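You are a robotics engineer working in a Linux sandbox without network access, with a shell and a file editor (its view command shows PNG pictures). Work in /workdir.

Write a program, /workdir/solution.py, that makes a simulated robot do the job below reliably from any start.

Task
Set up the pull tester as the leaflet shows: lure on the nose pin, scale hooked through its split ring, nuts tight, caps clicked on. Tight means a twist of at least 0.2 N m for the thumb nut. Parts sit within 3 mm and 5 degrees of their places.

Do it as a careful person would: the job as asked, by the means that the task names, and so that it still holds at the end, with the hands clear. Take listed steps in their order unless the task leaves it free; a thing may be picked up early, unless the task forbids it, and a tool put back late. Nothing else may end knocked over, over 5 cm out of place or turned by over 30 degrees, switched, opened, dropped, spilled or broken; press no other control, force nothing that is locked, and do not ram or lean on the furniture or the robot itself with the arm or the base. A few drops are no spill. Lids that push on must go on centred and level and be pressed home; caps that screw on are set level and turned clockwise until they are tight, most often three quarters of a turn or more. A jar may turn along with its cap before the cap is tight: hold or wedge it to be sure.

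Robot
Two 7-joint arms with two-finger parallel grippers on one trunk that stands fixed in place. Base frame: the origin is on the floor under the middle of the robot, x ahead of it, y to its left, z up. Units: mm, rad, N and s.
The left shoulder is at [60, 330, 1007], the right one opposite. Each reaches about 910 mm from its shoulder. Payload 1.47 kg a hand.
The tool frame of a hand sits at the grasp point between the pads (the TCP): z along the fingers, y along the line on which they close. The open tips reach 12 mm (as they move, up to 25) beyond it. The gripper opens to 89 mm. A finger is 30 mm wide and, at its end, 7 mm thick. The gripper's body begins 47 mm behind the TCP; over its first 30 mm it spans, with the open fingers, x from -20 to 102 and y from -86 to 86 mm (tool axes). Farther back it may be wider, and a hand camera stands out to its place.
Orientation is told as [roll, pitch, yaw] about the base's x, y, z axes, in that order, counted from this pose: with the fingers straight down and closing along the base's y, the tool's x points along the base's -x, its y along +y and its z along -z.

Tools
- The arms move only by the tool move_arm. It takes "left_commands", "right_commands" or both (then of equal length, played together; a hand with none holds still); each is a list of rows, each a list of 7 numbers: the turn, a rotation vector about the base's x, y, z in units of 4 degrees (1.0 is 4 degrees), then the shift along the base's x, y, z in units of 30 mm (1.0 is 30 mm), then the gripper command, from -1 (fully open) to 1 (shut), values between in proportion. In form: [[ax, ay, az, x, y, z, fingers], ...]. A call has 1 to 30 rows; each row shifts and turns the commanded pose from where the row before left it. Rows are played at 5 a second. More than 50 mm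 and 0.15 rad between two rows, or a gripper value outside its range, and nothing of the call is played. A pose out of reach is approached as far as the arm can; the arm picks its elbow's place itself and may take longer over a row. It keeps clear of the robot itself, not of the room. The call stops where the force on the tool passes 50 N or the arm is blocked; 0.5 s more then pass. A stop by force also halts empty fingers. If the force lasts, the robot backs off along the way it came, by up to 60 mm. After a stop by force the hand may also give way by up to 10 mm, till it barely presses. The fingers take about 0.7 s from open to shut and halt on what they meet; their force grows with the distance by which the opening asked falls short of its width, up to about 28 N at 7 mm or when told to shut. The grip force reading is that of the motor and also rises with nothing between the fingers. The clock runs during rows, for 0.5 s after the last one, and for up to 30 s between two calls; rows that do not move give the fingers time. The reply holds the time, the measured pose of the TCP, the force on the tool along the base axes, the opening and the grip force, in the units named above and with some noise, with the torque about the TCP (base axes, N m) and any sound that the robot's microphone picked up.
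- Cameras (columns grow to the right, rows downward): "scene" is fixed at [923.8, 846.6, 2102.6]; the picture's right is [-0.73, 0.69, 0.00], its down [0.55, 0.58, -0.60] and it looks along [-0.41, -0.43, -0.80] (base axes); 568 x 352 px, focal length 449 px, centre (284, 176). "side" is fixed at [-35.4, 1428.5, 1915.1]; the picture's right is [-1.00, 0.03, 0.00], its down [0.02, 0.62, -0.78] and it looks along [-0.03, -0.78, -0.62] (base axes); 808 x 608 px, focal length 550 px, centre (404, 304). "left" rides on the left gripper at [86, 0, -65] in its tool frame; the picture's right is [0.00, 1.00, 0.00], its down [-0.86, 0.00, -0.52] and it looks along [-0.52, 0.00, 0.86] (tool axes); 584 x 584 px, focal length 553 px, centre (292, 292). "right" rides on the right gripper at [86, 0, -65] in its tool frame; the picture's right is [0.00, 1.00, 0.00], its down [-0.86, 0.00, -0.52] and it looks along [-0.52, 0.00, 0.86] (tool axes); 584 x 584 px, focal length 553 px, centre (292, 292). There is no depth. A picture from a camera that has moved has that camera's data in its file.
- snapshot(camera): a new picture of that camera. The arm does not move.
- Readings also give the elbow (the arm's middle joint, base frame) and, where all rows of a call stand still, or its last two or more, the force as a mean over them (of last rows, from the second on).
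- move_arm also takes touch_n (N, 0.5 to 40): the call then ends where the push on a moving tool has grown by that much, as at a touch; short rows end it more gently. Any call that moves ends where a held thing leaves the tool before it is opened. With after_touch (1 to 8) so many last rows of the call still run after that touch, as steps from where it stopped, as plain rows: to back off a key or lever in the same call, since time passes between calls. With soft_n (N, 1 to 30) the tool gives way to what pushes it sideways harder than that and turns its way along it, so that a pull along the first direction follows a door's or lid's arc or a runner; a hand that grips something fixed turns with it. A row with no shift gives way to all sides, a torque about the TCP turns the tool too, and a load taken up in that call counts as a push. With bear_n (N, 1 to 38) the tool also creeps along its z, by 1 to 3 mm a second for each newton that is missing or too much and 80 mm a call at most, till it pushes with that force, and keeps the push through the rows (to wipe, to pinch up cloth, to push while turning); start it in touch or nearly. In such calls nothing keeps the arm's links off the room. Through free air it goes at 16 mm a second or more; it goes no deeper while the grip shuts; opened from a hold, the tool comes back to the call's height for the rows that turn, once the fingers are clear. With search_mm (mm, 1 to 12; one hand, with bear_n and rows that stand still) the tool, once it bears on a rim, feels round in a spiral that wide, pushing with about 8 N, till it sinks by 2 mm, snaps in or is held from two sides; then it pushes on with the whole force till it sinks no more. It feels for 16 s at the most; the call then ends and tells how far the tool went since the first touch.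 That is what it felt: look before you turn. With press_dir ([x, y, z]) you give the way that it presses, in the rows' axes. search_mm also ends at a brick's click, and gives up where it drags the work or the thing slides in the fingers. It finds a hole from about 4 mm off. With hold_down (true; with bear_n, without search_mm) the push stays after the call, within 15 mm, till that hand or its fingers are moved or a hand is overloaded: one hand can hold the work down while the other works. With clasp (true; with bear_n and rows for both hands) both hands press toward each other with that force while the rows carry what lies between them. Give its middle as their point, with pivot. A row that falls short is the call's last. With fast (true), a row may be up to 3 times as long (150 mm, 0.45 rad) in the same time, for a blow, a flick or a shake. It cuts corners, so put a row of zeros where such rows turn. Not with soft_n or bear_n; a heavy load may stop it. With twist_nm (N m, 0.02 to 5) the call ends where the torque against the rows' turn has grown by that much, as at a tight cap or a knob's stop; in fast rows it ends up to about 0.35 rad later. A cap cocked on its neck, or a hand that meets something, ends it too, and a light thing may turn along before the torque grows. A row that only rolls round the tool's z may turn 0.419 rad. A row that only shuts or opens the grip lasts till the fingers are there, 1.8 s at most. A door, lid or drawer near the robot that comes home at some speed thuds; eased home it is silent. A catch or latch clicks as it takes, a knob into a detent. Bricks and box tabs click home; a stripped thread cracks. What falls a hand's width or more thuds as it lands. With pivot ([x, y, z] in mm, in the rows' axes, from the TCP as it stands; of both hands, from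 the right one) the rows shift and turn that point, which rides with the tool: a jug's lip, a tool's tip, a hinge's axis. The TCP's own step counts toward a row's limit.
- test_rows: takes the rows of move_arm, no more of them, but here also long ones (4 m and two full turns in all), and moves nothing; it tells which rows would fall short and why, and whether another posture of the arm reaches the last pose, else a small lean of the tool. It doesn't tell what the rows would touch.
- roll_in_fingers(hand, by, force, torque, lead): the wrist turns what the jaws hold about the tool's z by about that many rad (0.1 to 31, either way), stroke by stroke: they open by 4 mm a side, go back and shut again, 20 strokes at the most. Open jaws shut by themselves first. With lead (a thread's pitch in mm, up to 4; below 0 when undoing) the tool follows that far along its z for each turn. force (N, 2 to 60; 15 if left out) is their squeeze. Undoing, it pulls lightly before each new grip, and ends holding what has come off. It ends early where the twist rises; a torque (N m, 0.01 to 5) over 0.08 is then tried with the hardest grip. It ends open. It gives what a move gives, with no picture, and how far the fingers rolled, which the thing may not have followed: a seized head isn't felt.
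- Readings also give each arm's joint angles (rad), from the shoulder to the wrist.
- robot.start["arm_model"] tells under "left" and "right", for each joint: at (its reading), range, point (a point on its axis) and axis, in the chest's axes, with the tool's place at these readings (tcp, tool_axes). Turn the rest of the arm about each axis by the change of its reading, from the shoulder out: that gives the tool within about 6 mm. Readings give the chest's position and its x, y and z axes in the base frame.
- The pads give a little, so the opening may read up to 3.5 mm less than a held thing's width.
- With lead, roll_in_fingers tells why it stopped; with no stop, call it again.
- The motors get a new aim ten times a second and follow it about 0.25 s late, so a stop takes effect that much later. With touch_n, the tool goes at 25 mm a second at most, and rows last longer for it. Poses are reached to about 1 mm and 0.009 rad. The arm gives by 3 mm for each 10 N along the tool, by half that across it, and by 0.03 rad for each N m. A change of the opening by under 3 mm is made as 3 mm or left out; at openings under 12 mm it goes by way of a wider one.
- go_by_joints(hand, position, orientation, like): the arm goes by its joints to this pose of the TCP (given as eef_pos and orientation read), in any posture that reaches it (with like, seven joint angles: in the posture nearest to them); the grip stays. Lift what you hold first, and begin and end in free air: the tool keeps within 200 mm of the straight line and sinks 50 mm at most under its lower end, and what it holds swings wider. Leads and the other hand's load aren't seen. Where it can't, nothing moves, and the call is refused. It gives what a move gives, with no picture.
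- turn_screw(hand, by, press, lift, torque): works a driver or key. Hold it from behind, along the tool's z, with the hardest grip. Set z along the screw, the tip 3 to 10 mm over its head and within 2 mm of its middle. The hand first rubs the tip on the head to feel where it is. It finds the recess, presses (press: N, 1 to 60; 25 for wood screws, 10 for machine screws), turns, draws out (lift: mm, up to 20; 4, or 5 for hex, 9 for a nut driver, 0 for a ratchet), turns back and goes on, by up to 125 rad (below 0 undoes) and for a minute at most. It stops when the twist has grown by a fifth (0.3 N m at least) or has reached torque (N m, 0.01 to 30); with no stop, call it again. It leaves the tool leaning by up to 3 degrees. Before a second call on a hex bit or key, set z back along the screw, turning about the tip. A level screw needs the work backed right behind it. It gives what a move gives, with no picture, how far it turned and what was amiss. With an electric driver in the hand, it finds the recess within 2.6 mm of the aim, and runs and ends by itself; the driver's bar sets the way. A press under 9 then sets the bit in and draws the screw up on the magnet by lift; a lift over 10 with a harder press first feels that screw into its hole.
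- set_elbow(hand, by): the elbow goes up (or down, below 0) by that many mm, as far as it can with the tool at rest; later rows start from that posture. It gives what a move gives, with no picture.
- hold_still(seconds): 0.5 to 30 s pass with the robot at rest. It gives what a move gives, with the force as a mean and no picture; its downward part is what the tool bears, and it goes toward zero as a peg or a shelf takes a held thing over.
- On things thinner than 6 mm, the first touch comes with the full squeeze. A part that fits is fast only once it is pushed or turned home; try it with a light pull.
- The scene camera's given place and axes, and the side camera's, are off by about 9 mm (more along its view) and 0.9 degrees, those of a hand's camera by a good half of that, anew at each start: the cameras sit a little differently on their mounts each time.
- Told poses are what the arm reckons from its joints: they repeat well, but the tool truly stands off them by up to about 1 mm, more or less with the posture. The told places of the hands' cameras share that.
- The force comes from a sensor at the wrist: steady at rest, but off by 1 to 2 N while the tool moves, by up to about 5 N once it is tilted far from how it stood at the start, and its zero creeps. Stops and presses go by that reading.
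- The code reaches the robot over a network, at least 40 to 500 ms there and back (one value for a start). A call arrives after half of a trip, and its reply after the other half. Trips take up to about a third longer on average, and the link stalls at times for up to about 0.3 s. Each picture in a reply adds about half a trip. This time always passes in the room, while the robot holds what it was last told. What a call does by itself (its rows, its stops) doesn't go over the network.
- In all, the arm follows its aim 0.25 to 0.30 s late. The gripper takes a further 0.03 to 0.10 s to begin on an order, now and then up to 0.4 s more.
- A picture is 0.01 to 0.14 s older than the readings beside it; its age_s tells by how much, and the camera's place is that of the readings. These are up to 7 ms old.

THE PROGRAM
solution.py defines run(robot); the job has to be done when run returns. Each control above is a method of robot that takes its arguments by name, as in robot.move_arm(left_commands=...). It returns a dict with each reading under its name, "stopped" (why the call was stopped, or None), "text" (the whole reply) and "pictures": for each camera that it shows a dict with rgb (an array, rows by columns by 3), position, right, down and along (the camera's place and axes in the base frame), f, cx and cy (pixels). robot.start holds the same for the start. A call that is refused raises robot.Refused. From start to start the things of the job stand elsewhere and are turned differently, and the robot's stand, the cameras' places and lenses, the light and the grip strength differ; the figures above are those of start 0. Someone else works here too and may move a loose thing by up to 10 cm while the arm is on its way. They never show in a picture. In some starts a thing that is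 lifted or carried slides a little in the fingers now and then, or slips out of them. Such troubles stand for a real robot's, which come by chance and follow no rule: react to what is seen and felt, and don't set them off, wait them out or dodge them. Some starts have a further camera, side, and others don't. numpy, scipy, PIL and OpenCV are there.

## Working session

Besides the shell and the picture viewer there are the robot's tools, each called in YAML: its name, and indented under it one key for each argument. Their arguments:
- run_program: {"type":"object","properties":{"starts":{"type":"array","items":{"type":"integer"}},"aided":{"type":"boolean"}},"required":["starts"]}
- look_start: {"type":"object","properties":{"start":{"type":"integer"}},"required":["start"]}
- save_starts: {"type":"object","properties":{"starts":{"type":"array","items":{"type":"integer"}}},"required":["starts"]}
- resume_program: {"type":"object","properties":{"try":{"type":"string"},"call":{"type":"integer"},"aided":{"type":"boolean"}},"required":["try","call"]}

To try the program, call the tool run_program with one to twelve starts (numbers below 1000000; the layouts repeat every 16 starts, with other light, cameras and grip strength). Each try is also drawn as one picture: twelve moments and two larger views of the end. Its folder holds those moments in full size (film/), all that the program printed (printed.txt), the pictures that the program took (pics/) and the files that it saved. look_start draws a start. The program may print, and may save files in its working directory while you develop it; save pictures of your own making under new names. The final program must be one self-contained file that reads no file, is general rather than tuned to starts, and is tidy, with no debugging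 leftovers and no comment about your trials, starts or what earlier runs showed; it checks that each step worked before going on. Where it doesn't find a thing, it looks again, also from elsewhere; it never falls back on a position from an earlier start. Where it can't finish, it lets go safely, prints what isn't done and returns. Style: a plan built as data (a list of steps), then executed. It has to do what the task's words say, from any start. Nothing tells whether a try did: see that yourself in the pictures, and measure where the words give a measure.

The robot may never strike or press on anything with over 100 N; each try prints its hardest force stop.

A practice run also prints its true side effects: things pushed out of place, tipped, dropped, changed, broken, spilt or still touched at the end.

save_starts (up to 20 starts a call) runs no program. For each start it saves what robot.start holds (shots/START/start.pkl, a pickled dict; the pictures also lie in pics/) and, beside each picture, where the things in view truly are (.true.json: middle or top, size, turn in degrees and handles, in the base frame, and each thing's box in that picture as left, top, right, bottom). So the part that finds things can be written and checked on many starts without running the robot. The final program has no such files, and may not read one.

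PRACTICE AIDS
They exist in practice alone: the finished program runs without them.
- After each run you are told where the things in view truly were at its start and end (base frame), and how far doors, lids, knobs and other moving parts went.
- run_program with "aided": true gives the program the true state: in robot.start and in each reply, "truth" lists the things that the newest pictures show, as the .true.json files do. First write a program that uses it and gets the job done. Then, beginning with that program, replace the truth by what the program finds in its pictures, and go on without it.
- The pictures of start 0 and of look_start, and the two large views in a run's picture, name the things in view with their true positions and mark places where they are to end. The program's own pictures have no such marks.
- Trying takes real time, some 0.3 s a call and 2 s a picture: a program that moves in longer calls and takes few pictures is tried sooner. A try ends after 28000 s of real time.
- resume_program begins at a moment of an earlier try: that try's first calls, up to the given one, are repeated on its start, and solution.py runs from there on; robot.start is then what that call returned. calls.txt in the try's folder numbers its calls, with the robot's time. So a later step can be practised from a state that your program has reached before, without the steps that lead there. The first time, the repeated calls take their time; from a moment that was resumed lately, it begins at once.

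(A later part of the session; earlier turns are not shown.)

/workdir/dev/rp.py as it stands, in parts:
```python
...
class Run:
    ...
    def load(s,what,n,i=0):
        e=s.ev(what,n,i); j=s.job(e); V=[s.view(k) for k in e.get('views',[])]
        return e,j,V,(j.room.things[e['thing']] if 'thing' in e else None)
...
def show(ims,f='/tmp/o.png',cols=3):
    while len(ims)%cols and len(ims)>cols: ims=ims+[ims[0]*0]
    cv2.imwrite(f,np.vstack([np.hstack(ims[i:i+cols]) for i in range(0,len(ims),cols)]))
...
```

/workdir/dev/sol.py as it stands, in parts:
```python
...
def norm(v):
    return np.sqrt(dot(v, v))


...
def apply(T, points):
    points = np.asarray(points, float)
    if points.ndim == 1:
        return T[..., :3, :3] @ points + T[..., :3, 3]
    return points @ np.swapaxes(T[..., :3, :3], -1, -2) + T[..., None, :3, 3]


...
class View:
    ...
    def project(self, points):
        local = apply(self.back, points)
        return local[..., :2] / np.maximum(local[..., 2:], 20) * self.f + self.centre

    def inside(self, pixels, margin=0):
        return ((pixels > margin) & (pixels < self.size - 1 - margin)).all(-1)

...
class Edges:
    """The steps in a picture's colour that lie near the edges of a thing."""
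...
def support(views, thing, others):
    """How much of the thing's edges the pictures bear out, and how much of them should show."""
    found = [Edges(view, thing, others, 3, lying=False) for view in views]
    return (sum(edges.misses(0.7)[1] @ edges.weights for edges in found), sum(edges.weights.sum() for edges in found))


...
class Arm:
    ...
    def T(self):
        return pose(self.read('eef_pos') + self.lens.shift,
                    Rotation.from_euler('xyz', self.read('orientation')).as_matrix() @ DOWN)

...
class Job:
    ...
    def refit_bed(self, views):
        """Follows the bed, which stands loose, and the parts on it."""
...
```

```bash
cd /workdir && for a in "015_start48 528 535" "015_start31 618 641" "014_start34 563 569" "013_start12 258 264" "013_start5 275 281" "016_start49 474 479" "016_start49 622 628" "016_start62 472 477"; do set -- $a; echo "--- $1"; awk -v a=$2 -v b=$3 '$1>=a && $1<=b && ($3=="mo")' runs/$1/mycalls.txt | cut -c1-330; awk -v b=$3 '$1>b && /refit p.* cap/ {print; exit}' runs/$1/mylog.txt; done
```

```text
--- 015_start48
528 1032.0 mo r n1 {'touch_n': 6} [751.8, -139.8, 842.9] [0.002, 0.169, -2.358] F[-0.5, -0.1, -0.3] M[0.01, -0.07, -0.01] w18.7 27.5 
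529 1035.0 mo r n11 {'touch_n': 4} [753.2, -139.4, 827.6] [-0.007, 0.173, -2.36] F[-0.5, 0.2, -0.1] M[-0.03, -0.07, -0.02] w18.7 27.6 stopped in row 11 (right hand): the force on the tool changed by as much as was asked; the commanded pose now lies on the row's line, as far along as the tool got
530 1036.0 mo r n1  [753.3, -139.4, 827.7] [-0.007, 0.173, -2.36] F[-0.7, 0.1, -0.3] M[-0.01, -0.08, -0.02] w18.7 27.7 
532 1039.0 mo r n10 {'touch_n': 12} [753.6, -139.5, 827.6] [-0.007, 0.173, -2.36] F[-0.8, -0.2, 0.7] M[-0.02, -0.02, -0.01] w18.7 28.1 stopped in row 7 (right hand): the force on the tool changed by as much as was asked; the commanded pose now lies on the row's line, as far along as the tool got
533 1040.2 mo r n1  [753.3, -139.2, 826.8] [-0.007, 0.173, -2.36] F[-0.4, 0.2, -0.3] M[-0.02, -0.05, -0.01] w27.5 0.0 heard: snap
534 1042.5 mo r n7  [753.2, -139.1, 882.1] [-0.007, 0.173, -2.36] F[-0.4, 0.1, -0.7] M[-0.01, -0.05, -0.01] w27.5 0.0 
535 1044.2 mo r n1  [753.4, -139.1, 882.5] [-0.007, 0.173, -2.36] F[-0.4, 0.1, -0.5] M[-0.02, -0.04, -0.01] w88.4 0.1 
541 1051s 137c  refit peg cap at [ 756.5 -136.2  805.1] tilt 0.3 /0 err [ 0.5 -0.2 -0.9] dyaw 0 moved 0.2
--- 015_start31
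619 1293.1 mo r n1 {'touch_n': 6} [755.8, -36.0, 845.5] [0.002, 0.347, -2.349] F[0.0, 0.6, 0.5] M[-0.11, 0.03, -0.04] w18.7 24.7 
620 1296.5 mo r n12 {'touch_n': 4} [756.2, -36.0, 830.4] [0.0, 0.347, -2.349] F[-0.2, 0.5, 1.4] M[-0.13, 0.04, -0.04] w18.7 25.0 stopped in row 12 (right hand): the force on the tool changed by as much as was asked; the commanded pose now lies on the row's line, as far along as the tool got
621 1297.6 mo r n1  [756.3, -36.0, 830.4] [0.0, 0.347, -2.349] F[-0.2, 0.4, 1.1] M[-0.1, 0.05, -0.03] w18.7 24.5 
623 1301.1 mo r n10 {'touch_n': 12} [756.6, -36.0, 830.3] [0.0, 0.347, -2.349] F[-0.3, 0.4, 1.2] M[-0.13, 0.07, -0.03] w18.7 24.8 stopped in row 8 (right hand): the force on the tool changed by as much as was asked; the commanded pose now lies on the row's line, as far along as the tool got
624 1302.5 mo r n1  [756.4, -36.1, 829.9] [0.0, 0.347, -2.349] F[0.0, 0.6, 0.4] M[-0.11, 0.04, -0.03] w27.7 0.1 
625 1305.0 mo r n7  [756.8, -35.9, 883.9] [-0.002, 0.342, -2.351] F[0.2, 0.7, 0.1] M[-0.12, 0.06, -0.03] w27.7 0.0 
626 1306.8 mo r n1  [756.7, -35.8, 883.7] [-0.002, 0.342, -2.351] F[-0.2, 0.8, 0.0] M[-0.13, 0.0, -0.05] w88.9 0.0 
628 1311.7 mo r n1  [725.9, -16.2, 911.4] [0.335, 0.216, -2.279] F[0.2, 1.0, 0.8] M[-0.15, 0.1, -0.06] w88.9 0.1 
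631 1316.0 mo r n1  [738.7, -80.1, 907.5] [-0.414, 0.298, 3.018] F[-0.2, 0.7, 0.8] M[-0.15, 0.05, -0.06] w88.9 0.0 
634 1323.5 mo r n1  [756.7, -34.7, 884.5] [-0.002, -0.445, 1.046] F[-0.1, 0.4, 0.4] M[-0.09, 0.03, -0.03] w88.9 0.0 
635 1325.4 mo r n1 {'touch_n': 6} [756.9, -34.4, 861.9] [0.005, -0.45, 1.044] F[-0.1, 0.7, 0.4] M[-0.13, 0.02, -0.03] w88.9 0.1 
636 1327.1 mo r n1  [756.9, -34.5, 861.9] [0.0, -0.457, 1.046] F[-0.2, 0.5, 0.1] M[-0.09, 0.01, -0.04] w0.0 18.4 
637 1330.2 mo r n11 {'touch_n': 4} [757.4, -34.5, 841.9] [0.007, -0.449, 1.052] F[0.1, 0.7, 1.2] M[-0.16, 0.07, -0.02] w0.0 19.3 stopped in row 11 (right hand): the force on the tool changed by as much as was asked; the commanded pose now lies on the row's line, as far along as the tool got
638 1333.6 mo r n12 {'bear_n': 26} [760.5, -31.5, 838.1] [-0.009, -0.47, 1.058] F[-6.3, -0.1, 25.4] M[-0.13, 0.29, -0.06] w0.0 18.9 
639 1336.2 mo r n8  [756.7, -34.4, 857.9] [-0.003, -0.447, 1.054] F[-0.4, 0.8, 0.6] M[-0.15, 0.0, -0.06] w0.0 19.0 heard: snap
640 1338.2 mo r n1  [756.8, -34.3, 858.1] [-0.004, -0.448, 1.055] F[-0.4, 0.7, 0.2] M[-0.11, -0.01, -0.06] w88.9 0.0 
646 1346s 164c  refit peg cap at [753.8 -38.2 803.5] tilt 0.9 /0 err [-0.2 -0.2  0.5] dyaw 0 moved 2.9
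--- 014_start34
563 1138.5 mo r n1 {'touch_n': 6} [782.6, -37.7, 824.6] [-0.002, 0.524, 3.134] F[-0.6, -0.4, 0.5] M[0.07, -0.02, 0.02] w18.9 27.1 
564 1141.9 mo r n13 {'touch_n': 4} [783.2, -36.9, 809.4] [-0.009, 0.534, 3.131] F[-0.7, -0.5, 0.6] M[0.05, -0.03, 0.02] w18.9 27.0 stopped in row 13 (right hand): the force on the tool changed by as much as was asked; the commanded pose now lies on the row's line, as far along as the tool got
565 1142.9 mo r n1  [783.2, -36.8, 809.4] [-0.009, 0.534, 3.131] F[-0.6, -0.4, 0.5] M[0.05, -0.01, 0.01] w18.9 27.0 
567 1146.2 mo r n10 {'touch_n': 12} [783.3, -36.8, 809.3] [-0.009, 0.532, 3.131] F[-1.5, -0.8, 1.9] M[0.06, 0.02, 0.02] w18.9 27.0 stopped in row 8 (right hand): the force on the tool changed by as much as was asked; the commanded pose now lies on the row's line, as far along as the tool got
568 1147.4 mo r n1  [783.1, -36.8, 808.3] [-0.009, 0.532, 3.131] F[-0.5, -0.5, 0.6] M[0.07, 0.0, 0.03] w28.0 0.0 heard: snap
569 1150.0 mo r n8  [783.5, -37.2, 885.2] [-0.008, 0.534, 3.131] F[-0.4, -0.3, 0.7] M[0.04, 0.0, 0.01] w28.0 0.1 
576 1159s 199c  refit pivot cap at [785.6 -36.8 785.2] tilt 0.1 /0 err [-0.4  0.2 -0.8] dyaw 0 moved 0.4
--- 013_start12
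259 465.3 mo r n1 {'touch_n': 6} [755.6, 11.7, 845.6] [0.01, 0.344, -2.351] F[0.5, -0.3, -0.1] M[0.04, 0.06, 0.03] w18.9 27.5 
260 467.7 mo r n9 {'touch_n': 4} [756.1, 12.8, 830.6] [0.0, 0.352, -2.363] F[-0.8, -0.7, 3.2] M[0.01, 0.06, 0.02] w18.9 28.0 
261 468.5 mo r n1  [756.2, 12.8, 830.6] [0.0, 0.352, -2.363] F[-0.8, -0.7, 3.2] M[0.02, 0.03, 0.02] w18.9 28.3 
263 470.1 mo r n1  [755.8, 12.9, 827.6] [0.0, 0.352, -2.363] F[0.1, -0.2, -0.1] M[0.04, 0.01, 0.0] w27.5 0.0 heard: snap
264 472.1 mo r n7  [755.8, 12.9, 884.9] [0.0, 0.352, -2.365] F[-0.2, -0.3, -0.4] M[0.07, -0.07, 0.01] w27.5 0.0 
271 481s 115c refit peg cap at [755.4  12.2 806.2] tilt 0.0 /0 err [ 0.4 -0.8  0.2] dyaw 0 moved 0.7
--- 013_start5
276 582.8 mo r n1 {'touch_n': 6} [704.7, -35.4, 843.9] [-0.009, -0.161, 1.049] F[-0.3, 0.5, -0.1] M[-0.03, -0.04, -0.01] w18.8 28.1 
277 585.6 mo r n10 {'touch_n': 4} [704.5, -35.8, 828.2] [-0.009, -0.164, 1.049] F[-0.5, 0.5, 3.5] M[-0.02, -0.06, -0.01] w18.8 28.3 
278 586.8 mo r n1  [704.5, -35.8, 828.2] [-0.011, -0.164, 1.049] F[-0.4, 0.7, 3.3] M[-0.03, -0.07, -0.01] w18.8 28.0 
280 589.1 mo r n1  [704.3, -36.2, 825.2] [-0.009, -0.164, 1.049] F[-0.3, 0.4, -0.2] M[-0.03, -0.05, -0.02] w27.7 0.0 heard: snap
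281 591.6 mo r n8  [704.3, -35.6, 882.2] [-0.011, -0.164, 1.049] F[-0.2, 0.3, -0.6] M[-0.01, -0.04, 0.0] w27.7 0.0 
288 602s 133c refit peg cap at [704.6 -37.5 804.9] tilt 0.7 /0 err [-0.4  0.5 -1.1] dyaw 0 moved 1.0
--- 016_start49
474 846.2 mo r n1 {'touch_n': 6} [781.5, -86.0, 825.7] [0.007, 0.532, 2.885] F[-1.0, 1.1, -0.6] M[-0.14, -0.17, -0.09] w18.8 28.0 
475 848.9 mo r n10 {'touch_n': 4} [782.1, -86.3, 811.4] [-0.005, 0.532, 2.88] F[-1.1, 1.1, 2.0] M[-0.17, -0.18, -0.09] w18.8 28.1 
476 849.7 mo r n1  [782.1, -86.3, 811.4] [-0.005, 0.532, 2.88] F[-0.8, 1.2, 1.9] M[-0.18, -0.16, -0.1] w18.8 27.7 
478 851.3 mo r n1  [782.3, -86.3, 809.5] [-0.002, 0.529, 2.881] F[-0.9, 1.1, -0.5] M[-0.14, -0.15, -0.08] w27.6 0.0 heard: snap
479 853.8 mo r n9  [781.9, -86.2, 884.9] [-0.004, 0.529, 2.879] F[-0.8, 1.0, -0.6] M[-0.13, -0.14, -0.09] w27.6 0.0 
486 861s 135c  refit pivot cap at [785.1 -87.1 785.6] tilt 0.2 /0 err [ 0.1 -0.1 -0.4] dyaw 0 moved 0.5
--- 016_start49
622 1106.0 mo r n1  [756.1, -86.3, 888.8] [0.0, 0.352, -2.091] F[-0.9, 1.0, -0.1] M[-0.14, -0.14, -0.11] w18.8 27.6 
623 1108.3 mo r n2 {'touch_n': 6} [756.3, -86.0, 847.6] [0.0, 0.351, -2.1] F[-0.8, 1.0, 0.0] M[-0.15, -0.13, -0.11] w18.8 28.0 
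625 1109.7 mo r n1 {'touch_n': 6} [756.4, -86.2, 844.8] [0.0, 0.351, -2.1] F[-0.8, 0.9, 0.0] M[-0.14, -0.12, -0.1] w18.8 27.7 
626 1112.9 mo r n11 {'touch_n': 4} [756.1, -85.9, 830.4] [0.0, 0.344, -2.1] F[-0.7, 1.2, 0.9] M[-0.17, -0.13, -0.12] w18.8 27.1 stopped in row 11 (right hand): the force on the tool changed by as much as was asked; the commanded pose now lies on the row's line, as far along as the tool got
627 1113.8 mo r n1  [756.0, -85.8, 830.4] [-0.004, 0.332, -2.101] F[-1.0, 1.1, 0.7] M[-0.16, -0.14, -0.11] w18.8 28.1 
637 1125s 186c  refit peg cap at [755.2 -87.9 805.7] tilt 0.6 /0 err [ 0.2  0.1 -0.3] dyaw 0 moved 0.7
--- 016_start62
472 892.3 mo r n1 {'touch_n': 6} [735.2, -85.0, 822.2] [-0.012, 0.176, -2.88] F[0.2, 0.2, -0.7] M[-0.01, 0.04, -0.03] w18.8 27.6 
473 895.1 mo r n10 {'touch_n': 4} [736.2, -85.5, 807.5] [-0.003, 0.181, -2.878] F[-0.1, 0.0, 2.1] M[-0.02, 0.09, -0.02] w18.8 28.1 
474 896.1 mo r n1  [736.3, -85.5, 807.5] [-0.003, 0.181, -2.878] F[0.0, 0.1, 2.2] M[-0.04, 0.11, -0.02] w18.8 27.4 
476 898.0 mo r n1  [736.2, -85.5, 805.5] [-0.003, 0.181, -2.878] F[0.4, 0.0, -0.5] M[0.01, 0.06, -0.02] w28.0 0.1 heard: snap
477 900.9 mo r n9  [735.4, -85.4, 882.2] [-0.003, 0.181, -2.878] F[0.1, 0.1, -1.1] M[-0.01, 0.03, -0.03] w28.0 0.1 
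484 909s 144c  refit pivot cap at [735.  -85.7 784.9] tilt 0.6 /0 err [-0.   0.3 -1.1] dyaw 0 moved 0.6
```

```bash
cd /workdir && diff data/src_015/g_job.py src/g_job.py | head -90; echo; awk '/===== lever/{f=1} f' runs/016_start59/mylog.txt | cut -c1-170 | head -50; grep "bed moved" runs/016_start59/mylog.txt | head -30
```

```text
15c15,16
<     rest: how far above its place it may come to rest, till it is screwed down (by `thread` mm) or pressed home."""
---
>     rest: how far above its place it may come to rest, till it is screwed down (by `thread` mm) or pressed home;
>     glide: how far above its place it may be let go, to glide down by itself."""
18c19
<                  onto=(), mates=(), rest=0.0, thread=0.0):
---
>                  onto=(), mates=(), rest=0.0, thread=0.0, glide=0.0):
21c22
<         self.rest, self.thread, self.clicks = rest, thread, rest > 0 and not thread
---
>         self.rest, self.thread, self.glide, self.clicks = rest, thread, glide, rest > 0 and not thread
26c27,28
<         return lead_in + [(pose(min(self.thread + 3, self.entry - 3) * EZ), STEADY), (pose((self.thread - 1.5) * EZ), SLOW)]
---
>         nearly, home = pose(min(self.thread + 3, self.entry - 3) * EZ), pose((self.thread - 1.5) * EZ)
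>         return [*lead_in, (nearly, STEADY), (home, SLOW)]
43c45
<     Step('guard', GUARD, (SOCKET_X, 22, 14), entry=46, feel=False, lead_in=CORNER_FIRST,
---
>     Step('guard', GUARD, (SOCKET_X, 22, 14), entry=46, feel=False, lead_in=CORNER_FIRST, glide=16,
95,96c97,98
<             choice = choose_view(arms or self.arms, target, distance, self.ground(), self.ground(without), views, rolled)
<             views.append(self.view_from(*choice))
---
>             grounds = self.ground(), self.ground(without)
>             views.append(self.view_from(*choose_view(arms or self.arms, target, distance, *grounds, views, rolled)))
169d170
<         self.found = found
259,261c260,264
<         """Goes over a pose of the tool, and down to this height above it."""
<         hover = arm.raised(T, height)
<         self.use(arm).travel(arm.above(hover, self.room.table), self.ground(arm.held))
---
>         """Goes over a pose of the tool and down to this height above it, or as far as open fingers have room."""
>         hover, ground = arm.raised(T, height), self.ground(arm.held)
>         if not arm.held:
>             hover = arm.raised(hover, max(0, 8 - ground.gap(apply(hover, np.vstack(hand_points(0, WIDEST))), 6)))
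>         self.use(arm).travel(arm.above(hover, self.room.table), ground)
319c322
<             if self.sits(thing, step, step.rest, 1.4) or arm.snapped:
---
>             if self.sits(thing, step, step.rest + step.glide, 1.4) or arm.snapped:
333c336
<         """Carries the part to its place, or to the next stopover on the way there. A cap is pushed home at once."""
---
>         """Carries the part to its place, or to the next stopover on the way there."""
339,341c342
<             if not carry.last:
<                 self.set_down(arm, carry.end)
<             else:
---
>             if carry.last:
343,344c344,345
<                 if step.clicks and not arm.snapped:
<                     arm.follow([(shifted(arm.T, -14 * EZ), SLOW)], touch_n=12)
---
>             else:
>                 self.set_down(arm, carry.end)
351c352
<             thing.caught = thing.fast = step.clicks and arm.snapped
---
>             thing.caught = step.clicks and arm.snapped
412c413
<         """Pushes a cap home with the ends of the shut fingers. One that takes a second push silently was home before."""
---
>         """Pushes a cap home with the ends of the shut fingers. One that takes two pushes silently was home before."""

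375 723s 106c  ===== lever
383 738s 107c  refit lever at [ 643.8 -293.3  771.4] tilt 0.2 /0 err [0.8 0.7 0.4] dyaw -0 moved 1.0
383 738s 109c  carry right w 19.7 lean 10>10 tip [5.3 0.  5.3] last
387 748s 110c  confirm True [-0.8  0.3  0.2]
395 766s 110c  bed moved [-1.15 -0.9  -0.06  0.14] now [704.33  43.62 764.18]
395 766s 110c  load slid [-0.3 -0.2 -0.1] [-0.1 -0.3  0.3] off [ 0.8  0.5 30. ] [ 0.1  0.5 -0.4]
398 789s 110c    > the right tool went since the first touch: [-0.7, 0.5, -1.6]
400 790s 111c  bed moved [ 0.24  0.07 -0.05 -0.36] now [704.57  43.69 764.13]
400 790s 111c  load slid [ 1.1  0.1 -5.3] [ 0.1 -5.6 -0. ] off [1.  0.7 6. ] [-0.5  6.4 -0.5]
402 792s 111c  bed moved [ 1.19 -0.97 -0.01 -0.89] now [705.76  42.72 764.12]
402 792s 111c  load slid [ 0.1 -0.1  0.5] [-0.   1.1  0.1] off [-2.2  2.  23.3] [-1.   6.3  0.3]
405 808s 111c    > the right tool went since the first touch: [-2.7, 1.2, -21.0] / stopped in row 3 (right hand): it sank and bears again, or is held from two sides; the 
407 810s 111c  bed moved [ 0.82 -0.56 -0.1  -0.  ] now [706.57  42.15 764.02]
407 810s 111c  load slid [-0.   0.  -0.2] [-0.1 -0.7 -0.3] off [-4.1  2.2  6.1] [-0.6  5.5  0.1]
409 812s 112c  bed moved [-1.09  1.79 -0.11 -0.68] now [705.51  43.95 763.91]
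409 812s 112c  load slid [-0.  -0.   0.1] [-0.1  0.3  0.1] off [-0.8 -1.7 33.4] [-0.7  5.2  0.6]
412 829s 112c    > the right tool went since the first touch: [-3.7, -0.2, -21.0] / stopped in row 3 (right hand): it sank and bears again, or is held from two sides; the
414 830s 112c  bed moved [-1.05  0.09  0.03  0.68] now [704.47  44.08 763.95]
414 830s 112c  load slid [ 0.1  0.1 -0.2] [-0.  -0.1 -0.2] off [-3.3  0.6  5.7] [-1.5  4.7 -0.4]
416 833s 113c  bed moved [ 0.58 -0.49 -0.17 -0.63] now [705.04  43.58 763.78]
416 833s 113c  load slid [ 0.1 -0.  -0.2] [-0.2 -0.1 -0. ] off [-2.4  0.3 33.3] [-1.7  4.7  0.2]
419 854s 113c    > the right tool went since the first touch: [0.9, 0.6, 0.0]
421 855s 113c  bed moved [-0.41 -1.2  -0.1   0.17] now [704.6   42.39 763.68]
421 855s 113c  load slid [-0.1  0.   0.1] [-0.1 -0.1 -0.1] off [ 4.3  1.8 23. ] [-0.4 -0.  -1.5]
422 857s 113c  SETBACK the lever does not go into its place
427 868s 114c  load slid [-0.5 -0.1  0.4] [-0.1 -0.4  0.1] off [ -45.6 -195.     5.8] [ -0.5  -0.1 106.5]
437 884s 116c  refit lever at [ 644.8 -293.9  770.3] tilt 0.2 /0 err [ 0.8  0.1 -0.7] dyaw -0 moved 1.3
437 884s 117c  carry right w 19.7 lean 10>10 tip [-5.2  0.   7. ] last
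449 911s 119c  bed moved [-0.43  0.98 -0.11 -0.13] now [704.19  43.39 763.58]
449 911s 119c  load slid [ 0.1  0.3 -0.2] [-0.2 -0.1 -0.2] off [ 0.6 -1.3 29.8] [-0.2 -0.1  0.4]
452 924s 119c    > the right tool went since the first touch: [-1.3, 0.6, -20.1] / stopped in row 3 (right hand): it sank and bears again, or is held from two sides; the 
454 925s 119c  bed moved [ 0.24 -0.24  0.11  0.57] now [704.43  43.14 763.68]
454 925s 119c  load slid [ 0.2  0.  -0.4] [-0.6 -0.2 -0.2] off [-3.9  1.5  4.3] [-1.2  4.2 -0.3]
456 928s 120c  bed moved [-0.58  0.27 -0.08 -0.85] now [703.86  43.42 763.6 ]
456 928s 120c  load slid [-0.2  0.1  0. ] [-0.2 -0.3  0. ] off [-1.   0.8 32.6] [-1.5  4.4  0.5]
459 941s 120c    > the right tool went since the first touch: [-2.9, 0.3, -20.0] / stopped in row 3 (right hand): it sank and bears again, or is held from two sides; the 
461 942s 120c  bed moved [ 0.14 -0.51  0.01  0.18] now [703.98  42.9  763.61]
461 942s 120c  load slid [ 0.3 -0.  -0.6] [-0.4 -0.5 -0.2] off [-3.4  1.7  4.1] [-1.6  3.7 -0.1]
463 944s 120c  bed moved [-0.74  1.31 -0.03 -0.04] now [703.28  44.23 763.58]
463 944s 120c  load slid [-0.2  0.1 -0.1] [-0.3 -0.3 -0. ] off [-2.5  0.5 32.5] [-1.8  4.1 -0.1]
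466 957s 120c    > the right tool went since the first touch: [-2.2, 0.9, -19.8] / stopped in row 3 (right hand): it sank and bears again, or is held from two sides; the 
468 958s 121c  bed moved [ 0.79 -0.79 -0.06  0.03] now [704.05  43.42 763.52]
468 958s 121c  load slid [ 0.3 -0.  -0.5] [-0.1 -0.3 -0.1] off [-3.7  1.1  4.2] [-1.   3.8  0.1]
470 961s 121c  bed moved [-0.82  0.8  -0.13 -0.01] now [703.25  44.24 763.39]
470 961s 121c  load slid [-0.1  0.  -0.1] [-0.1 -0.3  0. ] off [-2.5  0.2 32.9] [-1.1  4.1  0.1]
473 974s 121c    > the right tool went since the first touch: [-0.3, 3.9, -19.6] / stopped in row 3 (right hand): it sank and bears again, or is held from two sides; the 
475 975s 122c  bed moved [ 0.7  -0.01  0.08 -0.09] now [703.95  44.21 763.48]
475 975s 122c  load slid [ 0.3 -0.  -0.6] [ 0.1 -0.4  0. ] off [-3.4 -0.   5. ] [-1.   4.2  0.1]
476 978s 122c  SETBACK the lever does not go into its place
481 989s 122c  load slid [-0.1 -0.3 -0.3] [ 0.5 -0.4  0.5] off [ -43.2 -196.9    6. ] [ -0.4   1.  106.3]
83 160s 55c  bed moved [-1.09 -1.34  0.04 -0.29] now [704.44  42.75 763.79]
96 188s 58c  bed moved [-0.67  1.32  0.02 -0.17] now [703.77  44.07 763.81]
100 195s 59c  bed moved [ 1.26 -0.15 -0.18  0.37] now [705.02  43.91 763.63]
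109 208s 60c  bed moved [0.68 0.15 0.36 0.04] now [705.7   44.06 764.  ]
134 259s 67c  bed moved [-0.03 -0.87 -0.01 -0.06] now [705.18  43.3  764.  ]
143 272s 68c  bed moved [ 0.06  0.82 -0.05 -0.14] now [705.23  44.12 763.95]
163 312s 75c  bed moved [-0.09 -0.28 -0.02  0.23] now [705.14  43.84 763.93]
195 371s 86c  bed moved [ 0.22  0.23 -0.21  0.52] now [705.61  44.1  763.85]
208 389s 88c  bed moved [-0.07 -0.27  0.46 -0.38] now [705.12  43.93 764.19]
292 566s 98c  bed moved [ 0.07 -0.35 -0.16  0.25] now [705.43  43.96 763.92]
296 572s 98c  bed moved [-0.29  0.37  0.02  0.14] now [705.14  44.33 763.94]
305 584s 100c  bed moved [ 0.19 -0.02  0.26 -0.2 ] now [705.32  44.32 764.2 ]
395 766s 110c  bed moved [-1.15 -0.9  -0.06  0.14] now [704.33  43.62 764.18]
400 790s 111c  bed moved [ 0.24  0.07 -0.05 -0.36] now [704.57  43.69 764.13]
402 792s 111c  bed moved [ 1.19 -0.97 -0.01 -0.89] now [705.76  42.72 764.12]
407 810s 111c  bed moved [ 0.82 -0.56 -0.1  -0.  ] now [706.57  42.15 764.02]
409 812s 112c  bed moved [-1.09  1.79 -0.11 -0.68] now [705.51  43.95 763.91]
414 830s 112c  bed moved [-1.05  0.09  0.03  0.68] now [704.47  44.08 763.95]
416 833s 113c  bed moved [ 0.58 -0.49 -0.17 -0.63] now [705.04  43.58 763.78]
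421 855s 113c  bed moved [-0.41 -1.2  -0.1   0.17] now [704.6   42.39 763.68]
449 911s 119c  bed moved [-0.43  0.98 -0.11 -0.13] now [704.19  43.39 763.58]
454 925s 119c  bed moved [ 0.24 -0.24  0.11  0.57] now [704.43  43.14 763.68]
456 928s 120c  bed moved [-0.58  0.27 -0.08 -0.85] now [703.86  43.42 763.6 ]
461 942s 120c  bed moved [ 0.14 -0.51  0.01  0.18] now [703.98  42.9  763.61]
463 944s 120c  bed moved [-0.74  1.31 -0.03 -0.04] now [703.28  44.23 763.58]
468 958s 121c  bed moved [ 0.79 -0.79 -0.06  0.03] now [704.05  43.42 763.52]
470 961s 121c  bed moved [-0.82  0.8  -0.13 -0.01] now [703.25  44.24 763.39]
475 975s 122c  bed moved [ 0.7  -0.01  0.08 -0.09] now [703.95  44.21 763.48]
505 1035s 127c  bed moved [-0.55 -0.65 -0.06 -0.07] now [703.38  43.58 763.41]
510 1048s 127c  bed moved [ 0.43 -0.6   0.17  0.29] now [703.79  42.96 763.58]
```

```bash
cd /workdir && awk '$1>=384 && $1<=460' runs/016_start59/mycalls.txt | cut -c1-150 | head -60; ./dev/x 200 <<'EOF'
r=Run('016_start59',470)
ims=[]
for n in (395,400,402,407,449,454):
    e,j,V,th=r.load('hand',n); v=V[0]; im=v.rgb[:,:,::-1].copy()
    for t,c in ((th,(0,255,0)),(j.room.bed,(0,0,255))):
        E=Edges(v,t,j.room.things,3,False)
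        for p in E.pixels: cv2.circle(im,(int(p[0]),int(p[1])),1,c,-1)
    ims.append(im); print(n,cmp(th),[ (t['centre'],t['yaw']) for t in D.truth if 'bed' in t['name'] or 'cradle' in t['name']])
show(ims)
EOF
```

```text
384 744.2 go r n0  [628.2, -238.2, 882.0] [-0.002, 0.171, -1.292] F[0.7, 0.0, 0.3] M[-0.02, 0.08, 0.02] w88.8 0.0 
385 745.3 mo r n1  [628.3, -238.2, 881.9] [-0.002, 0.171, -1.293] F[1.0, 0.5, 0.3] M[-0.09, 0.12, 0.03] w88.8 0.1 
386 747.8 mo r n2 {'touch_n': 6} [627.9, -237.7, 838.7] [-0.002, 0.171, -1.293] F[0.8, 0.1, 0.4] M[-0.03, 0.11, 0.02] w88.8 0.0 
388 749.7 mo r n1  [627.8, -237.8, 838.9] [-0.002, 0.171, -1.293] F[0.9, 0.2, 0.7] M[-0.05, 0.11, 0.03] w28.8 0.0 
389 753.5 mo r n15 {'touch_n': 5} [627.5, -237.8, 780.3] [0.005, 0.176, -1.292] F[1.2, 0.2, 0.5] M[-0.07, 0.15, 0.04] w28.8 0.1 
390 755.1 mo r n1  [627.6, -237.8, 780.4] [0.007, 0.176, -1.292] F[0.9, 0.4, 0.7] M[-0.07, 0.08, 0.03] w19.9 28.0 
391 757.8 mo r n9  [626.7, -238.0, 883.7] [0.007, 0.172, -1.292] F[0.5, 0.1, -0.4] M[0.01, 0.09, 0.01] w19.9 27.3 
392 761.6 go r n0  [736.7, -84.9, 884.8] [0.004, 0.182, -3.122] F[0.9, 0.1, -0.5] M[-0.02, 0.07, 0.0] w19.9 28.2 
393 762.6 mo r n1  [736.5, -84.9, 884.8] [0.002, 0.182, -3.121] F[0.8, 0.2, -0.3] M[-0.05, 0.05, -0.01] w19.9 27.7 
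394 765.9 mo r n2 {'touch_n': 6} [736.8, -85.9, 824.0] [-0.001, 0.178, -3.124] F[0.6, 0.3, -0.2] M[-0.05, 0.03, -0.01] w19.9 27.9 
396 767.7 mo r n1 {'touch_n': 6} [735.5, -85.6, 821.0] [0.003, 0.187, -3.122] F[0.7, 0.3, -0.4] M[-0.04, 0.05, -0.01] w19.9 27.8 
397 770.9 mo r n13 {'touch_n': 4} [737.0, -86.4, 800.0] [-0.003, 0.18, -3.117] F[2.3, 0.1, -1.2] M[-0.03, 0.02, 0.0] w19.9 27.9 stopped in row 12 (rig
398 788.7 mo r n3 {'bear_n': 8} [736.4, -85.6, 794.3] [0.012, 0.173, -3.133] F[2.6, -11.2, 9.4] M[-0.21, 0.05, -0.07] w19.9 27.9 the right tool went s
399 789.7 mo r n1  [736.4, -85.6, 794.3] [0.01, 0.173, -3.131] F[2.8, -11.1, 9.3] M[-0.18, 0.05, -0.04] w19.9 27.8 
401 792.3 mo r n6  [732.4, -85.0, 811.2] [0.018, 0.155, -3.129] F[0.9, -9.7, -1.5] M[-0.31, 0.07, 0.02] w19.9 27.7 
403 795.1 mo r n2 {'touch_n': 6} [731.3, -77.0, 824.5] [-0.014, 0.269, -3.133] F[0.7, 0.2, -0.5] M[-0.02, 0.04, 0.0] w19.9 27.9 
404 798.7 mo r n21 {'touch_n': 4} [733.1, -87.1, 816.0] [-0.003, 0.267, -3.138] F[0.2, 0.4, 1.4] M[-0.08, 0.07, -0.02] w19.9 27.8 stopped in row 14 (r
405 807.6 mo r n3 {'bear_n': 8} [731.0, -85.7, 795.0] [0.012, 0.183, -3.138] F[1.1, 0.1, 1.6] M[-0.07, -0.02, -0.01] w19.9 27.7 the right tool went si
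406 809.5 mo r n1  [731.0, -85.8, 794.9] [0.009, 0.181, -3.138] F[0.1, 2.2, 1.9] M[-0.06, 0.06, -0.03] w19.9 27.5 
408 812.2 mo r n6  [731.7, -87.7, 822.2] [0.01, 0.181, -3.138] F[0.6, -0.1, 0.1] M[0.01, 0.04, 0.0] w19.9 28.0 
410 813.9 mo r n1 {'touch_n': 6} [732.5, -85.6, 818.3] [0.002, 0.273, 3.131] F[0.8, 0.0, -0.1] M[-0.01, 0.08, 0.0] w19.9 28.2 
411 815.9 mo r n12 {'touch_n': 4} [732.2, -85.6, 815.8] [-0.005, 0.27, 3.129] F[1.0, 0.0, 1.0] M[0.0, 0.11, 0.01] w19.9 28.1 stopped in row 6 (right h
412 828.9 mo r n3 {'bear_n': 8} [729.4, -85.6, 794.8] [0.024, 0.192, 3.138] F[1.5, -0.9, 1.6] M[0.01, 0.08, 0.01] w19.9 27.6 the right tool went since
413 829.9 mo r n1  [729.4, -85.6, 794.8] [0.024, 0.192, 3.138] F[0.8, -0.5, 1.0] M[-0.02, 0.04, 0.01] w19.9 27.7 
415 832.7 mo r n6  [729.3, -86.2, 822.0] [0.024, 0.192, 3.138] F[0.6, 0.1, -0.5] M[-0.02, 0.03, 0.0] w19.9 27.7 
417 834.4 mo r n1 {'touch_n': 6} [732.0, -85.8, 819.3] [-0.011, 0.278, 3.129] F[0.8, -0.1, 0.3] M[0.02, 0.08, 0.01] w19.9 28.1 
418 836.6 mo r n14 {'touch_n': 4} [732.5, -88.6, 815.5] [-0.002, 0.271, 3.122] F[1.1, 0.3, 0.7] M[-0.02, 0.05, 0.0] w19.9 27.6 stopped in row 7 (right
419 854.0 mo r n3 {'bear_n': 8} [734.3, -87.7, 815.5] [-0.002, 0.278, 3.105] F[0.6, -2.0, 8.2] M[-0.06, 0.14, 0.03] w19.9 27.7 the right tool went sin
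420 855.0 mo r n1  [734.3, -87.6, 815.5] [-0.002, 0.278, 3.105] F[0.5, -2.1, 8.0] M[-0.03, 0.11, 0.03] w19.9 27.9 
422 856.9 mo r n2  [732.5, -86.6, 815.4] [-0.003, 0.268, 3.124] F[1.4, -0.6, 2.5] M[0.03, 0.06, 0.01] w19.9 28.5 
423 859.3 mo r n8  [731.6, -86.0, 882.8] [-0.003, 0.267, 3.124] F[0.8, -0.1, -0.6] M[0.0, 0.06, 0.01] w19.9 28.1 
424 863.3 go r n0  [628.7, -240.3, 882.9] [-0.012, 0.279, -1.297] F[0.8, -1.2, -1.3] M[0.17, 0.11, 0.02] w19.9 27.9 
425 864.3 mo r n1  [628.6, -239.9, 883.2] [-0.012, 0.272, -1.297] F[0.7, -0.2, -0.8] M[0.06, 0.09, 0.03] w19.9 27.9 
426 868.5 mo r n3 {'touch_n': 6} [628.7, -240.3, 798.9] [-0.005, 0.279, -1.293] F[0.9, -0.2, -0.7] M[0.06, 0.12, 0.04] w19.9 27.9 
428 871.9 mo r n9 {'touch_n': 3} [629.6, -240.1, 779.6] [-0.005, 0.27, -1.295] F[0.8, 0.1, 0.2] M[-0.04, 0.07, 0.05] w19.9 27.7 stopped in row 9 (righ
429 873.1 mo r n1  [629.8, -240.1, 779.7] [-0.011, 0.278, -1.297] F[0.6, -0.1, 0.6] M[-0.03, 0.06, 0.03] w28.3 0.0 
430 875.9 mo r n10  [629.4, -240.0, 883.4] [-0.012, 0.278, -1.298] F[0.6, -0.1, -0.3] M[0.0, 0.07, 0.03] w28.3 0.1 
431 877.7 mo r n1  [629.4, -240.1, 883.5] [-0.011, 0.277, -1.297] F[0.7, -0.2, 0.2] M[0.0, 0.09, 0.04] w88.8 0.0 
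432 879.4 go r n0  [646.0, -267.6, 867.8] [-0.121, 0.108, -0.794] F[0.2, -0.2, 0.2] M[0.02, 0.03, 0.0] w88.8 0.0 
433 880.4 mo r n1  [646.0, -267.7, 868.1] [-0.121, 0.108, -0.796] F[0.5, -0.5, 0.5] M[0.06, 0.05, -0.01] w88.8 0.0 
435 883.2 go r n0  [643.6, -365.2, 884.9] [-0.531, 0.583, -2.674] F[0.7, -0.3, 0.1] M[0.0, 0.07, 0.09] w88.8 0.0 
436 884.3 mo r n1  [643.5, -365.2, 884.6] [-0.531, 0.583, -2.671] F[0.6, -0.2, 0.3] M[-0.02, 0.07, 0.09] w88.8 0.1 
438 889.3 go r n0  [632.1, -248.0, 882.2] [0.0, 0.168, -1.298] F[0.7, -0.3, 0.3] M[0.03, 0.07, 0.01] w88.8 0.1 
439 890.4 mo r n1  [632.0, -248.3, 881.6] [-0.002, 0.168, -1.3] F[0.7, -0.6, 0.2] M[0.07, 0.08, 0.02] w88.8 0.0 
440 892.9 mo r n2 {'touch_n': 6} [632.0, -249.5, 838.3] [0.005, 0.172, -1.291] F[0.9, -0.7, 0.6] M[0.08, 0.11, 0.03] w88.8 0.0 
442 894.9 mo r n1  [632.0, -249.5, 838.5] [0.005, 0.172, -1.291] F[0.6, -0.3, 0.4] M[0.02, 0.08, 0.03] w28.3 0.1 
443 898.7 mo r n15 {'touch_n': 5} [632.0, -248.3, 780.1] [0.003, 0.174, -1.299] F[0.8, -0.6, 0.5] M[0.05, 0.1, 0.03] w28.3 0.0 
444 899.9 mo r n1  [632.0, -248.3, 780.1] [0.003, 0.173, -1.299] F[0.8, -0.4, 0.3] M[0.04, 0.08, 0.04] w19.9 27.6 
445 902.7 mo r n10  [631.9, -248.2, 885.8] [0.003, 0.174, -1.3] F[0.9, -0.3, -1.0] M[0.07, 0.12, 0.02] w19.9 28.1 
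446 906.9 go r n0  [722.6, -88.0, 886.0] [0.0, 0.18, 3.133] F[0.8, -0.6, -0.3] M[0.07, 0.07, 0.02] w19.9 27.6 
447 907.9 mo r n1  [722.5, -88.2, 886.0] [0.0, 0.18, 3.133] F[0.8, -0.5, -0.4] M[0.06, 0.06, 0.02] w19.9 27.7 
448 911.1 mo r n2 {'touch_n': 6} [722.0, -88.1, 824.4] [0.0, 0.18, 3.133] F[0.7, -0.6, -0.2] M[0.09, 0.05, 0.03] w19.9 28.4 
450 912.9 mo r n1 {'touch_n': 6} [721.6, -87.7, 820.7] [-0.007, 0.174, 3.124] F[0.8, -0.6, -0.1] M[0.07, 0.07, 0.02] w19.9 27.8 
451 915.2 mo r n13 {'touch_n': 4} [721.8, -86.2, 816.2] [-0.005, 0.174, 3.124] F[0.7, -0.8, 1.1] M[0.09, 0.06, 0.03] w19.9 28.1 stopped in row 8 (righ
452 923.9 mo r n3 {'bear_n': 8} [720.5, -85.7, 796.0] [0.007, 0.108, 3.128] F[1.2, -0.5, 2.2] M[0.03, 0.06, 0.02] w19.9 27.9 the right tool went since
453 924.9 mo r n1  [720.5, -85.7, 796.0] [0.007, 0.11, 3.129] F[1.2, -0.3, 1.3] M[0.02, 0.08, 0.01] w19.9 27.7 
455 927.7 mo r n6  [721.0, -85.8, 824.2] [0.007, 0.11, 3.129] F[0.8, -0.5, -0.6] M[0.06, 0.06, 0.01] w19.9 27.7 
457 929.6 mo r n1 {'touch_n': 6} [721.0, -87.5, 821.1] [-0.021, 0.183, 3.115] F[1.4, -0.7, -0.8] M[0.09, 0.13, 0.03] w19.9 28.1 
458 932.1 mo r n15 {'touch_n': 4} [720.7, -86.4, 815.9] [-0.014, 0.194, 3.117] F[0.8, -0.5, 0.8] M[0.03, 0.08, 0.02] w19.9 27.9 stopped in row 9 (righ
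459 940.7 mo r n3 {'bear_n': 8} [718.5, -85.9, 795.9] [0.002, 0.129, 3.119] F[1.4, -1.7, 1.3] M[0.08, 0.12, 0.03] w19.9 28.1 the right tool went since
395 lever at [679.6 -87.2 815.1] tilt 0.3 /1 err [ 1.6 -0.2  1.1] dyaw 0 [([704.0, 151.0, 772.0], -90.0), ([705.0, 43.0, 782.0], -90.0)]
400 lever at [678.9 -86.  786.3] tilt 1.0 /4 err [-0.1 -0.  -3.7] dyaw 0 BAD [([704.0, 151.0, 772.0], -90.0), ([704.0, 43.0, 782.0], -90.0)]
402 lever at [676.5 -85.7 810.6] tilt 7.5 /5 err [1.5 0.3 3.6] dyaw 0 BAD [([703.0, 152.0, 772.0], -91.0), ([702.0, 44.0, 782.0], -91.0)]
407 lever at [675.4 -85.8 792.1] tilt 4.9 /5 err [1.4 0.2 1.1] dyaw -0 [([703.0, 152.0, 772.0], -91.0), ([702.0, 44.0, 782.0], -91.0)]
449 lever at [674.6 -88.2 814. ] tilt 0.1 /0 err [-0.4 -0.2 -1. ] dyaw -0 [([703.0, 152.0, 772.0], -92.0), ([701.0, 44.0, 782.0], -91.0)]
454 lever at [672.6 -85.3 789.3] tilt 4.1 /5 err [-0.4 -0.3 -1.7] dyaw 0 [([703.0, 152.0, 772.0], -92.0), ([701.0, 44.0, 782.0], -91.0)]
```

View /tmp/o.png

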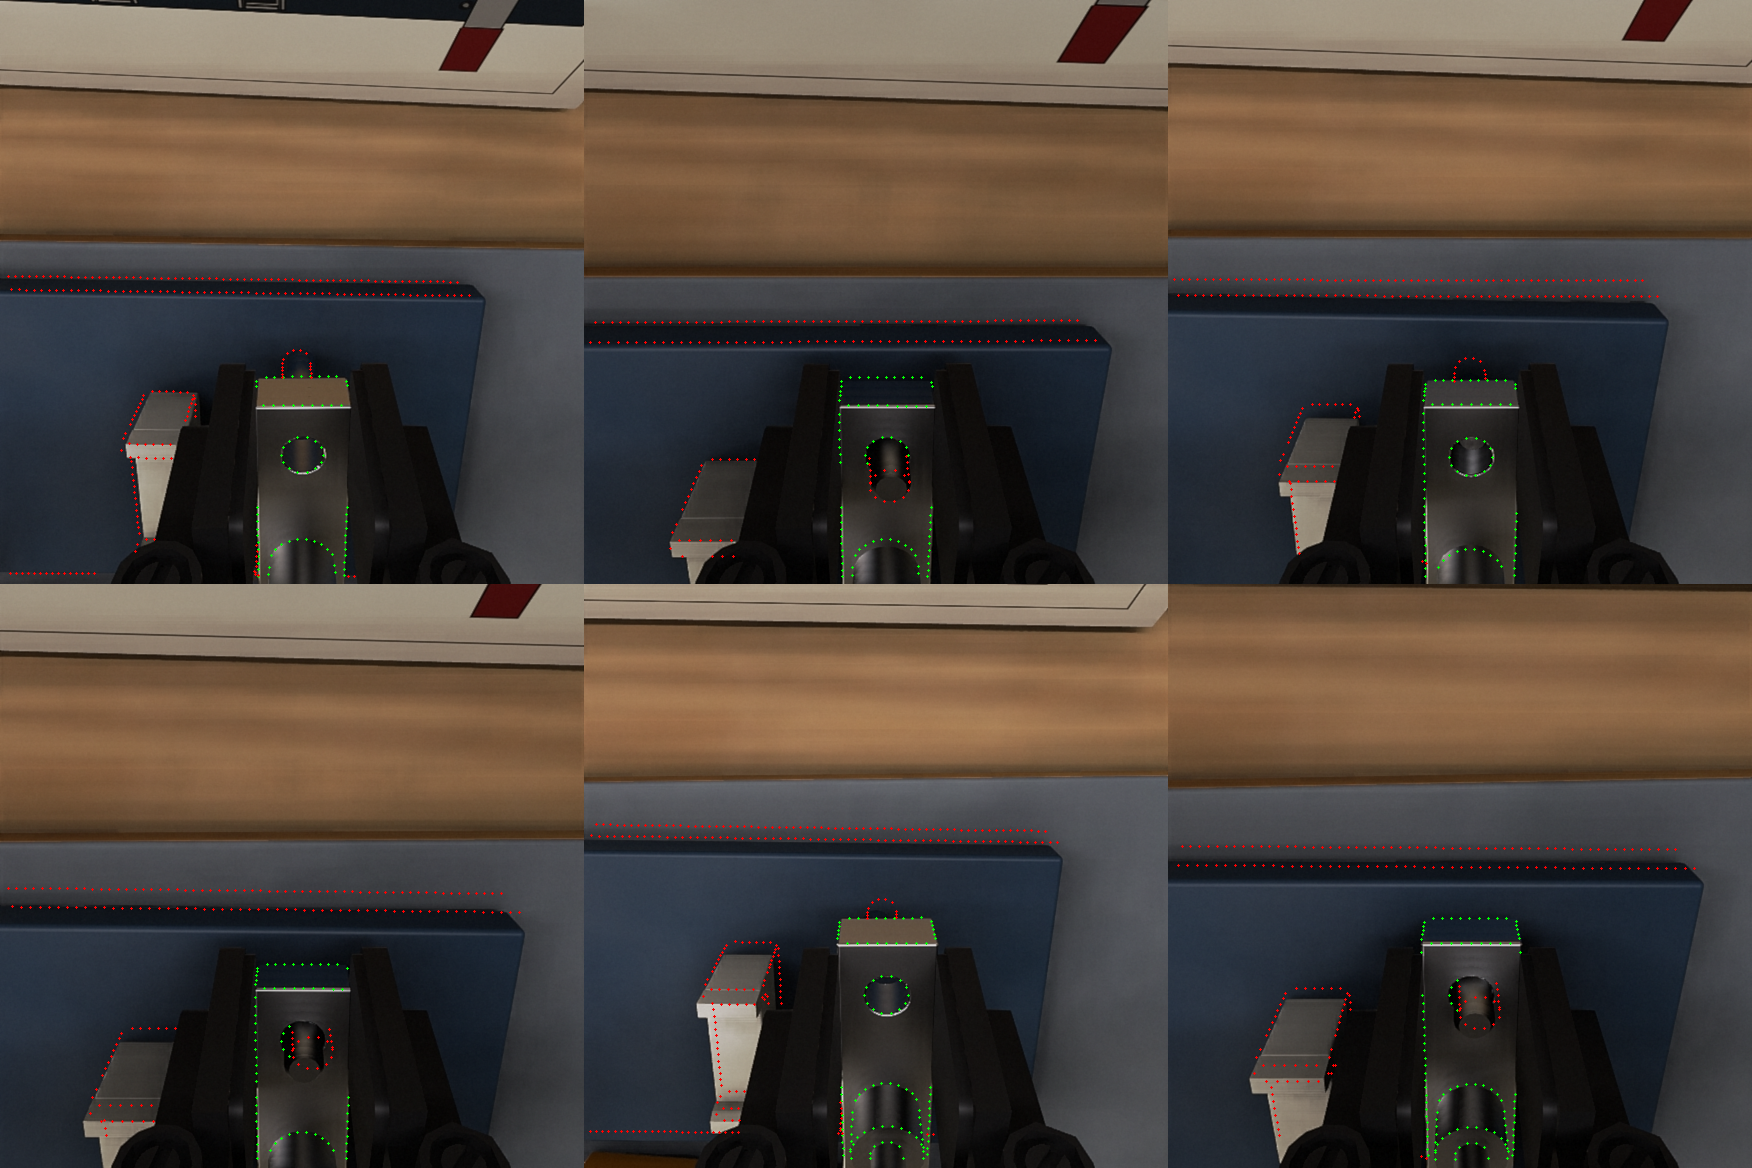

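```bash
cd /workdir && cat > dev/bed_set.py <<'EOF'
from refit_set import *
def berr(j):
    t=[t for t in D.truth if t['name']=='pull tester bed']
    if not t: return np.nan,np.nan
    t=t[0]; B=j.room.bed.T
    return norm(B[:2,3]-t['centre'][:2]),(np.degrees(np.arctan2(B[1,0],B[0,0]))-t['yaw']-90)
def one(run,lo=0,hi=10**9):
    r=Run(run,hi); out=[]
    for e in r.E:
        if e['what'] not in('hand','refit') or e['state']['n']<lo: continue
        j,V=load(r,run,e); bed=j.room.bed; B0=bed.T.copy()
        if np.mean([v.inside(v.project(apply(bed.T,bed.shape.skin))).mean() for v in V])<.1: continue
        t0=time.process_time(); j.refit_bed(V); dt=time.process_time()-t0; b,d=support(V,bed,j.room.things)
        out.append((run,e['state']['n'],e['what'],b/max(d,1),d,*berr(j),norm((bed.T-B0)[:2,3]),j.bed_lost,dt))
    return out
if __name__=='__main__':
    with mp.Pool(2) as p: R=sum(p.starmap(one,[('016_start59',380,640),('016_start50',),('016_start57',),('015_start45',),('016_start62',)],1),[])
    pickle.dump(R,open('/tmp/bed.pkl','wb'))
    for x in R:
        if x[0]=='016_start59' or x[3]<.45 or x[5]>1.8: print(x[0][9:],x[1],x[2],'%.2f due %.0f err %.1f %.1f moved %.1f'%x[3:8],x[8])
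    for w in('hand','refit'): print(w,np.percentile([x[3] for x in R if x[2]==w and x[0]!='016_start59'],[0,5,25,50,75]),np.mean([x[9] for x in R if x[2]==w]))
EOF
cd dev && time timeout 550 python3 bed_set.py
```

```text
59 395 hand 0.55 due 86 err 0.9 0.3 moved 1.5 False
59 400 hand 0.53 due 64 err 0.9 -0.1 moved 0.3 False
59 402 hand 0.27 due 68 err 3.9 -0.0 moved 1.3 False
59 407 hand 0.25 due 71 err 4.9 -0.0 moved 1.0 False
59 409 hand 0.35 due 86 err 4.6 -0.7 moved 1.9 False
59 414 hand 0.33 due 81 err 3.5 0.0 moved 1.1 False
59 416 hand 0.34 due 95 err 4.1 -0.7 moved 0.8 False
59 421 hand 0.36 due 54 err 3.9 -0.5 moved 1.3 False
59 449 hand 0.30 due 99 err 3.3 -0.6 moved 1.0 False
59 454 hand 0.27 due 94 err 3.5 -0.0 moved 0.3 False
59 456 hand 0.32 due 106 err 3.9 0.1 moved 0.6 False
59 461 hand 0.30 due 94 err 4.1 0.3 moved 0.5 False
59 463 hand 0.33 due 108 err 3.3 0.3 moved 1.5 False
59 468 hand 0.26 due 95 err 4.1 0.3 moved 1.1 False
59 470 hand 0.30 due 111 err 3.3 0.3 moved 1.1 False
59 475 hand 0.34 due 97 err 4.0 0.2 moved 0.7 False
59 505 hand 0.30 due 101 err 3.4 0.1 moved 0.9 False
59 510 hand 0.27 due 93 err 3.9 0.4 moved 0.7 False
59 512 hand 0.33 due 110 err 3.3 0.3 moved 1.4 False
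59 517 hand 0.32 due 96 err 3.6 0.3 moved 0.5 False
59 519 hand 0.30 due 110 err 3.5 0.1 moved 0.6 False
59 524 hand 0.30 due 94 err 3.9 0.3 moved 0.6 False
59 526 hand 0.25 due 107 err 3.3 0.2 moved 0.8 False
59 531 hand 0.31 due 95 err 3.7 0.3 moved 0.7 False
59 561 hand 0.34 due 112 err 4.0 0.2 moved 1.4 False
59 566 hand 0.31 due 114 err 4.3 0.4 moved 0.3 False
59 568 hand 0.34 due 115 err 4.3 0.2 moved 0.1 False
59 573 hand 0.30 due 111 err 4.0 0.5 moved 0.4 False
59 575 hand 0.35 due 110 err 3.9 0.8 moved 0.1 False
59 580 hand 0.31 due 110 err 4.0 1.0 moved 0.3 False
59 582 hand 0.37 due 116 err 3.4 1.3 moved 0.6 False
59 587 hand 0.31 due 110 err 4.0 1.1 moved 0.6 False
59 593 hand 0.70 due 5 err 3.9 1.2 moved 1.6 False
59 617 hand 0.30 due 101 err 4.7 0.6 moved 1.9 False
59 622 hand 0.53 due 103 err 1.8 0.1 moved 3.2 False
59 624 hand 0.61 due 102 err 1.5 -0.0 moved 0.3 False
59 629 hand 0.50 due 94 err 1.8 0.0 moved 0.3 False
59 631 hand 0.62 due 98 err 1.1 0.2 moved 0.6 False
59 636 hand 0.54 due 97 err 2.4 -0.2 moved 0.5 False
59 638 hand 0.33 due 100 err 5.0 0.3 moved 0.4 False
50 183 refit 0.61 due 222 err 1.8 -0.7 moved 0.1 False
50 214 hand 0.72 due 161 err 3.5 0.0 moved 2.8 False
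50 240 hand 0.61 due 151 err 3.0 -1.0 moved 1.1 False
57 473 refit 0.65 due 75 err 2.0 0.2 moved 0.1 False
45 554 refit 0.59 due 86 err 2.9 -0.1 moved 0.1 False
45 571 hand 0.57 due 66 err 2.0 -1.0 moved 1.0 False
62 126 refit 0.46 due 103 err 2.9 -0.1 moved 0.0 False
hand [0.47 0.49 0.57 0.63 0.68] 0.1336177752589927
refit [0.46 0.52 0.63 0.66 0.69] 0.25833423573148157
real	0m34.988s
user	1m0.387s
sys	0m1.628s
```

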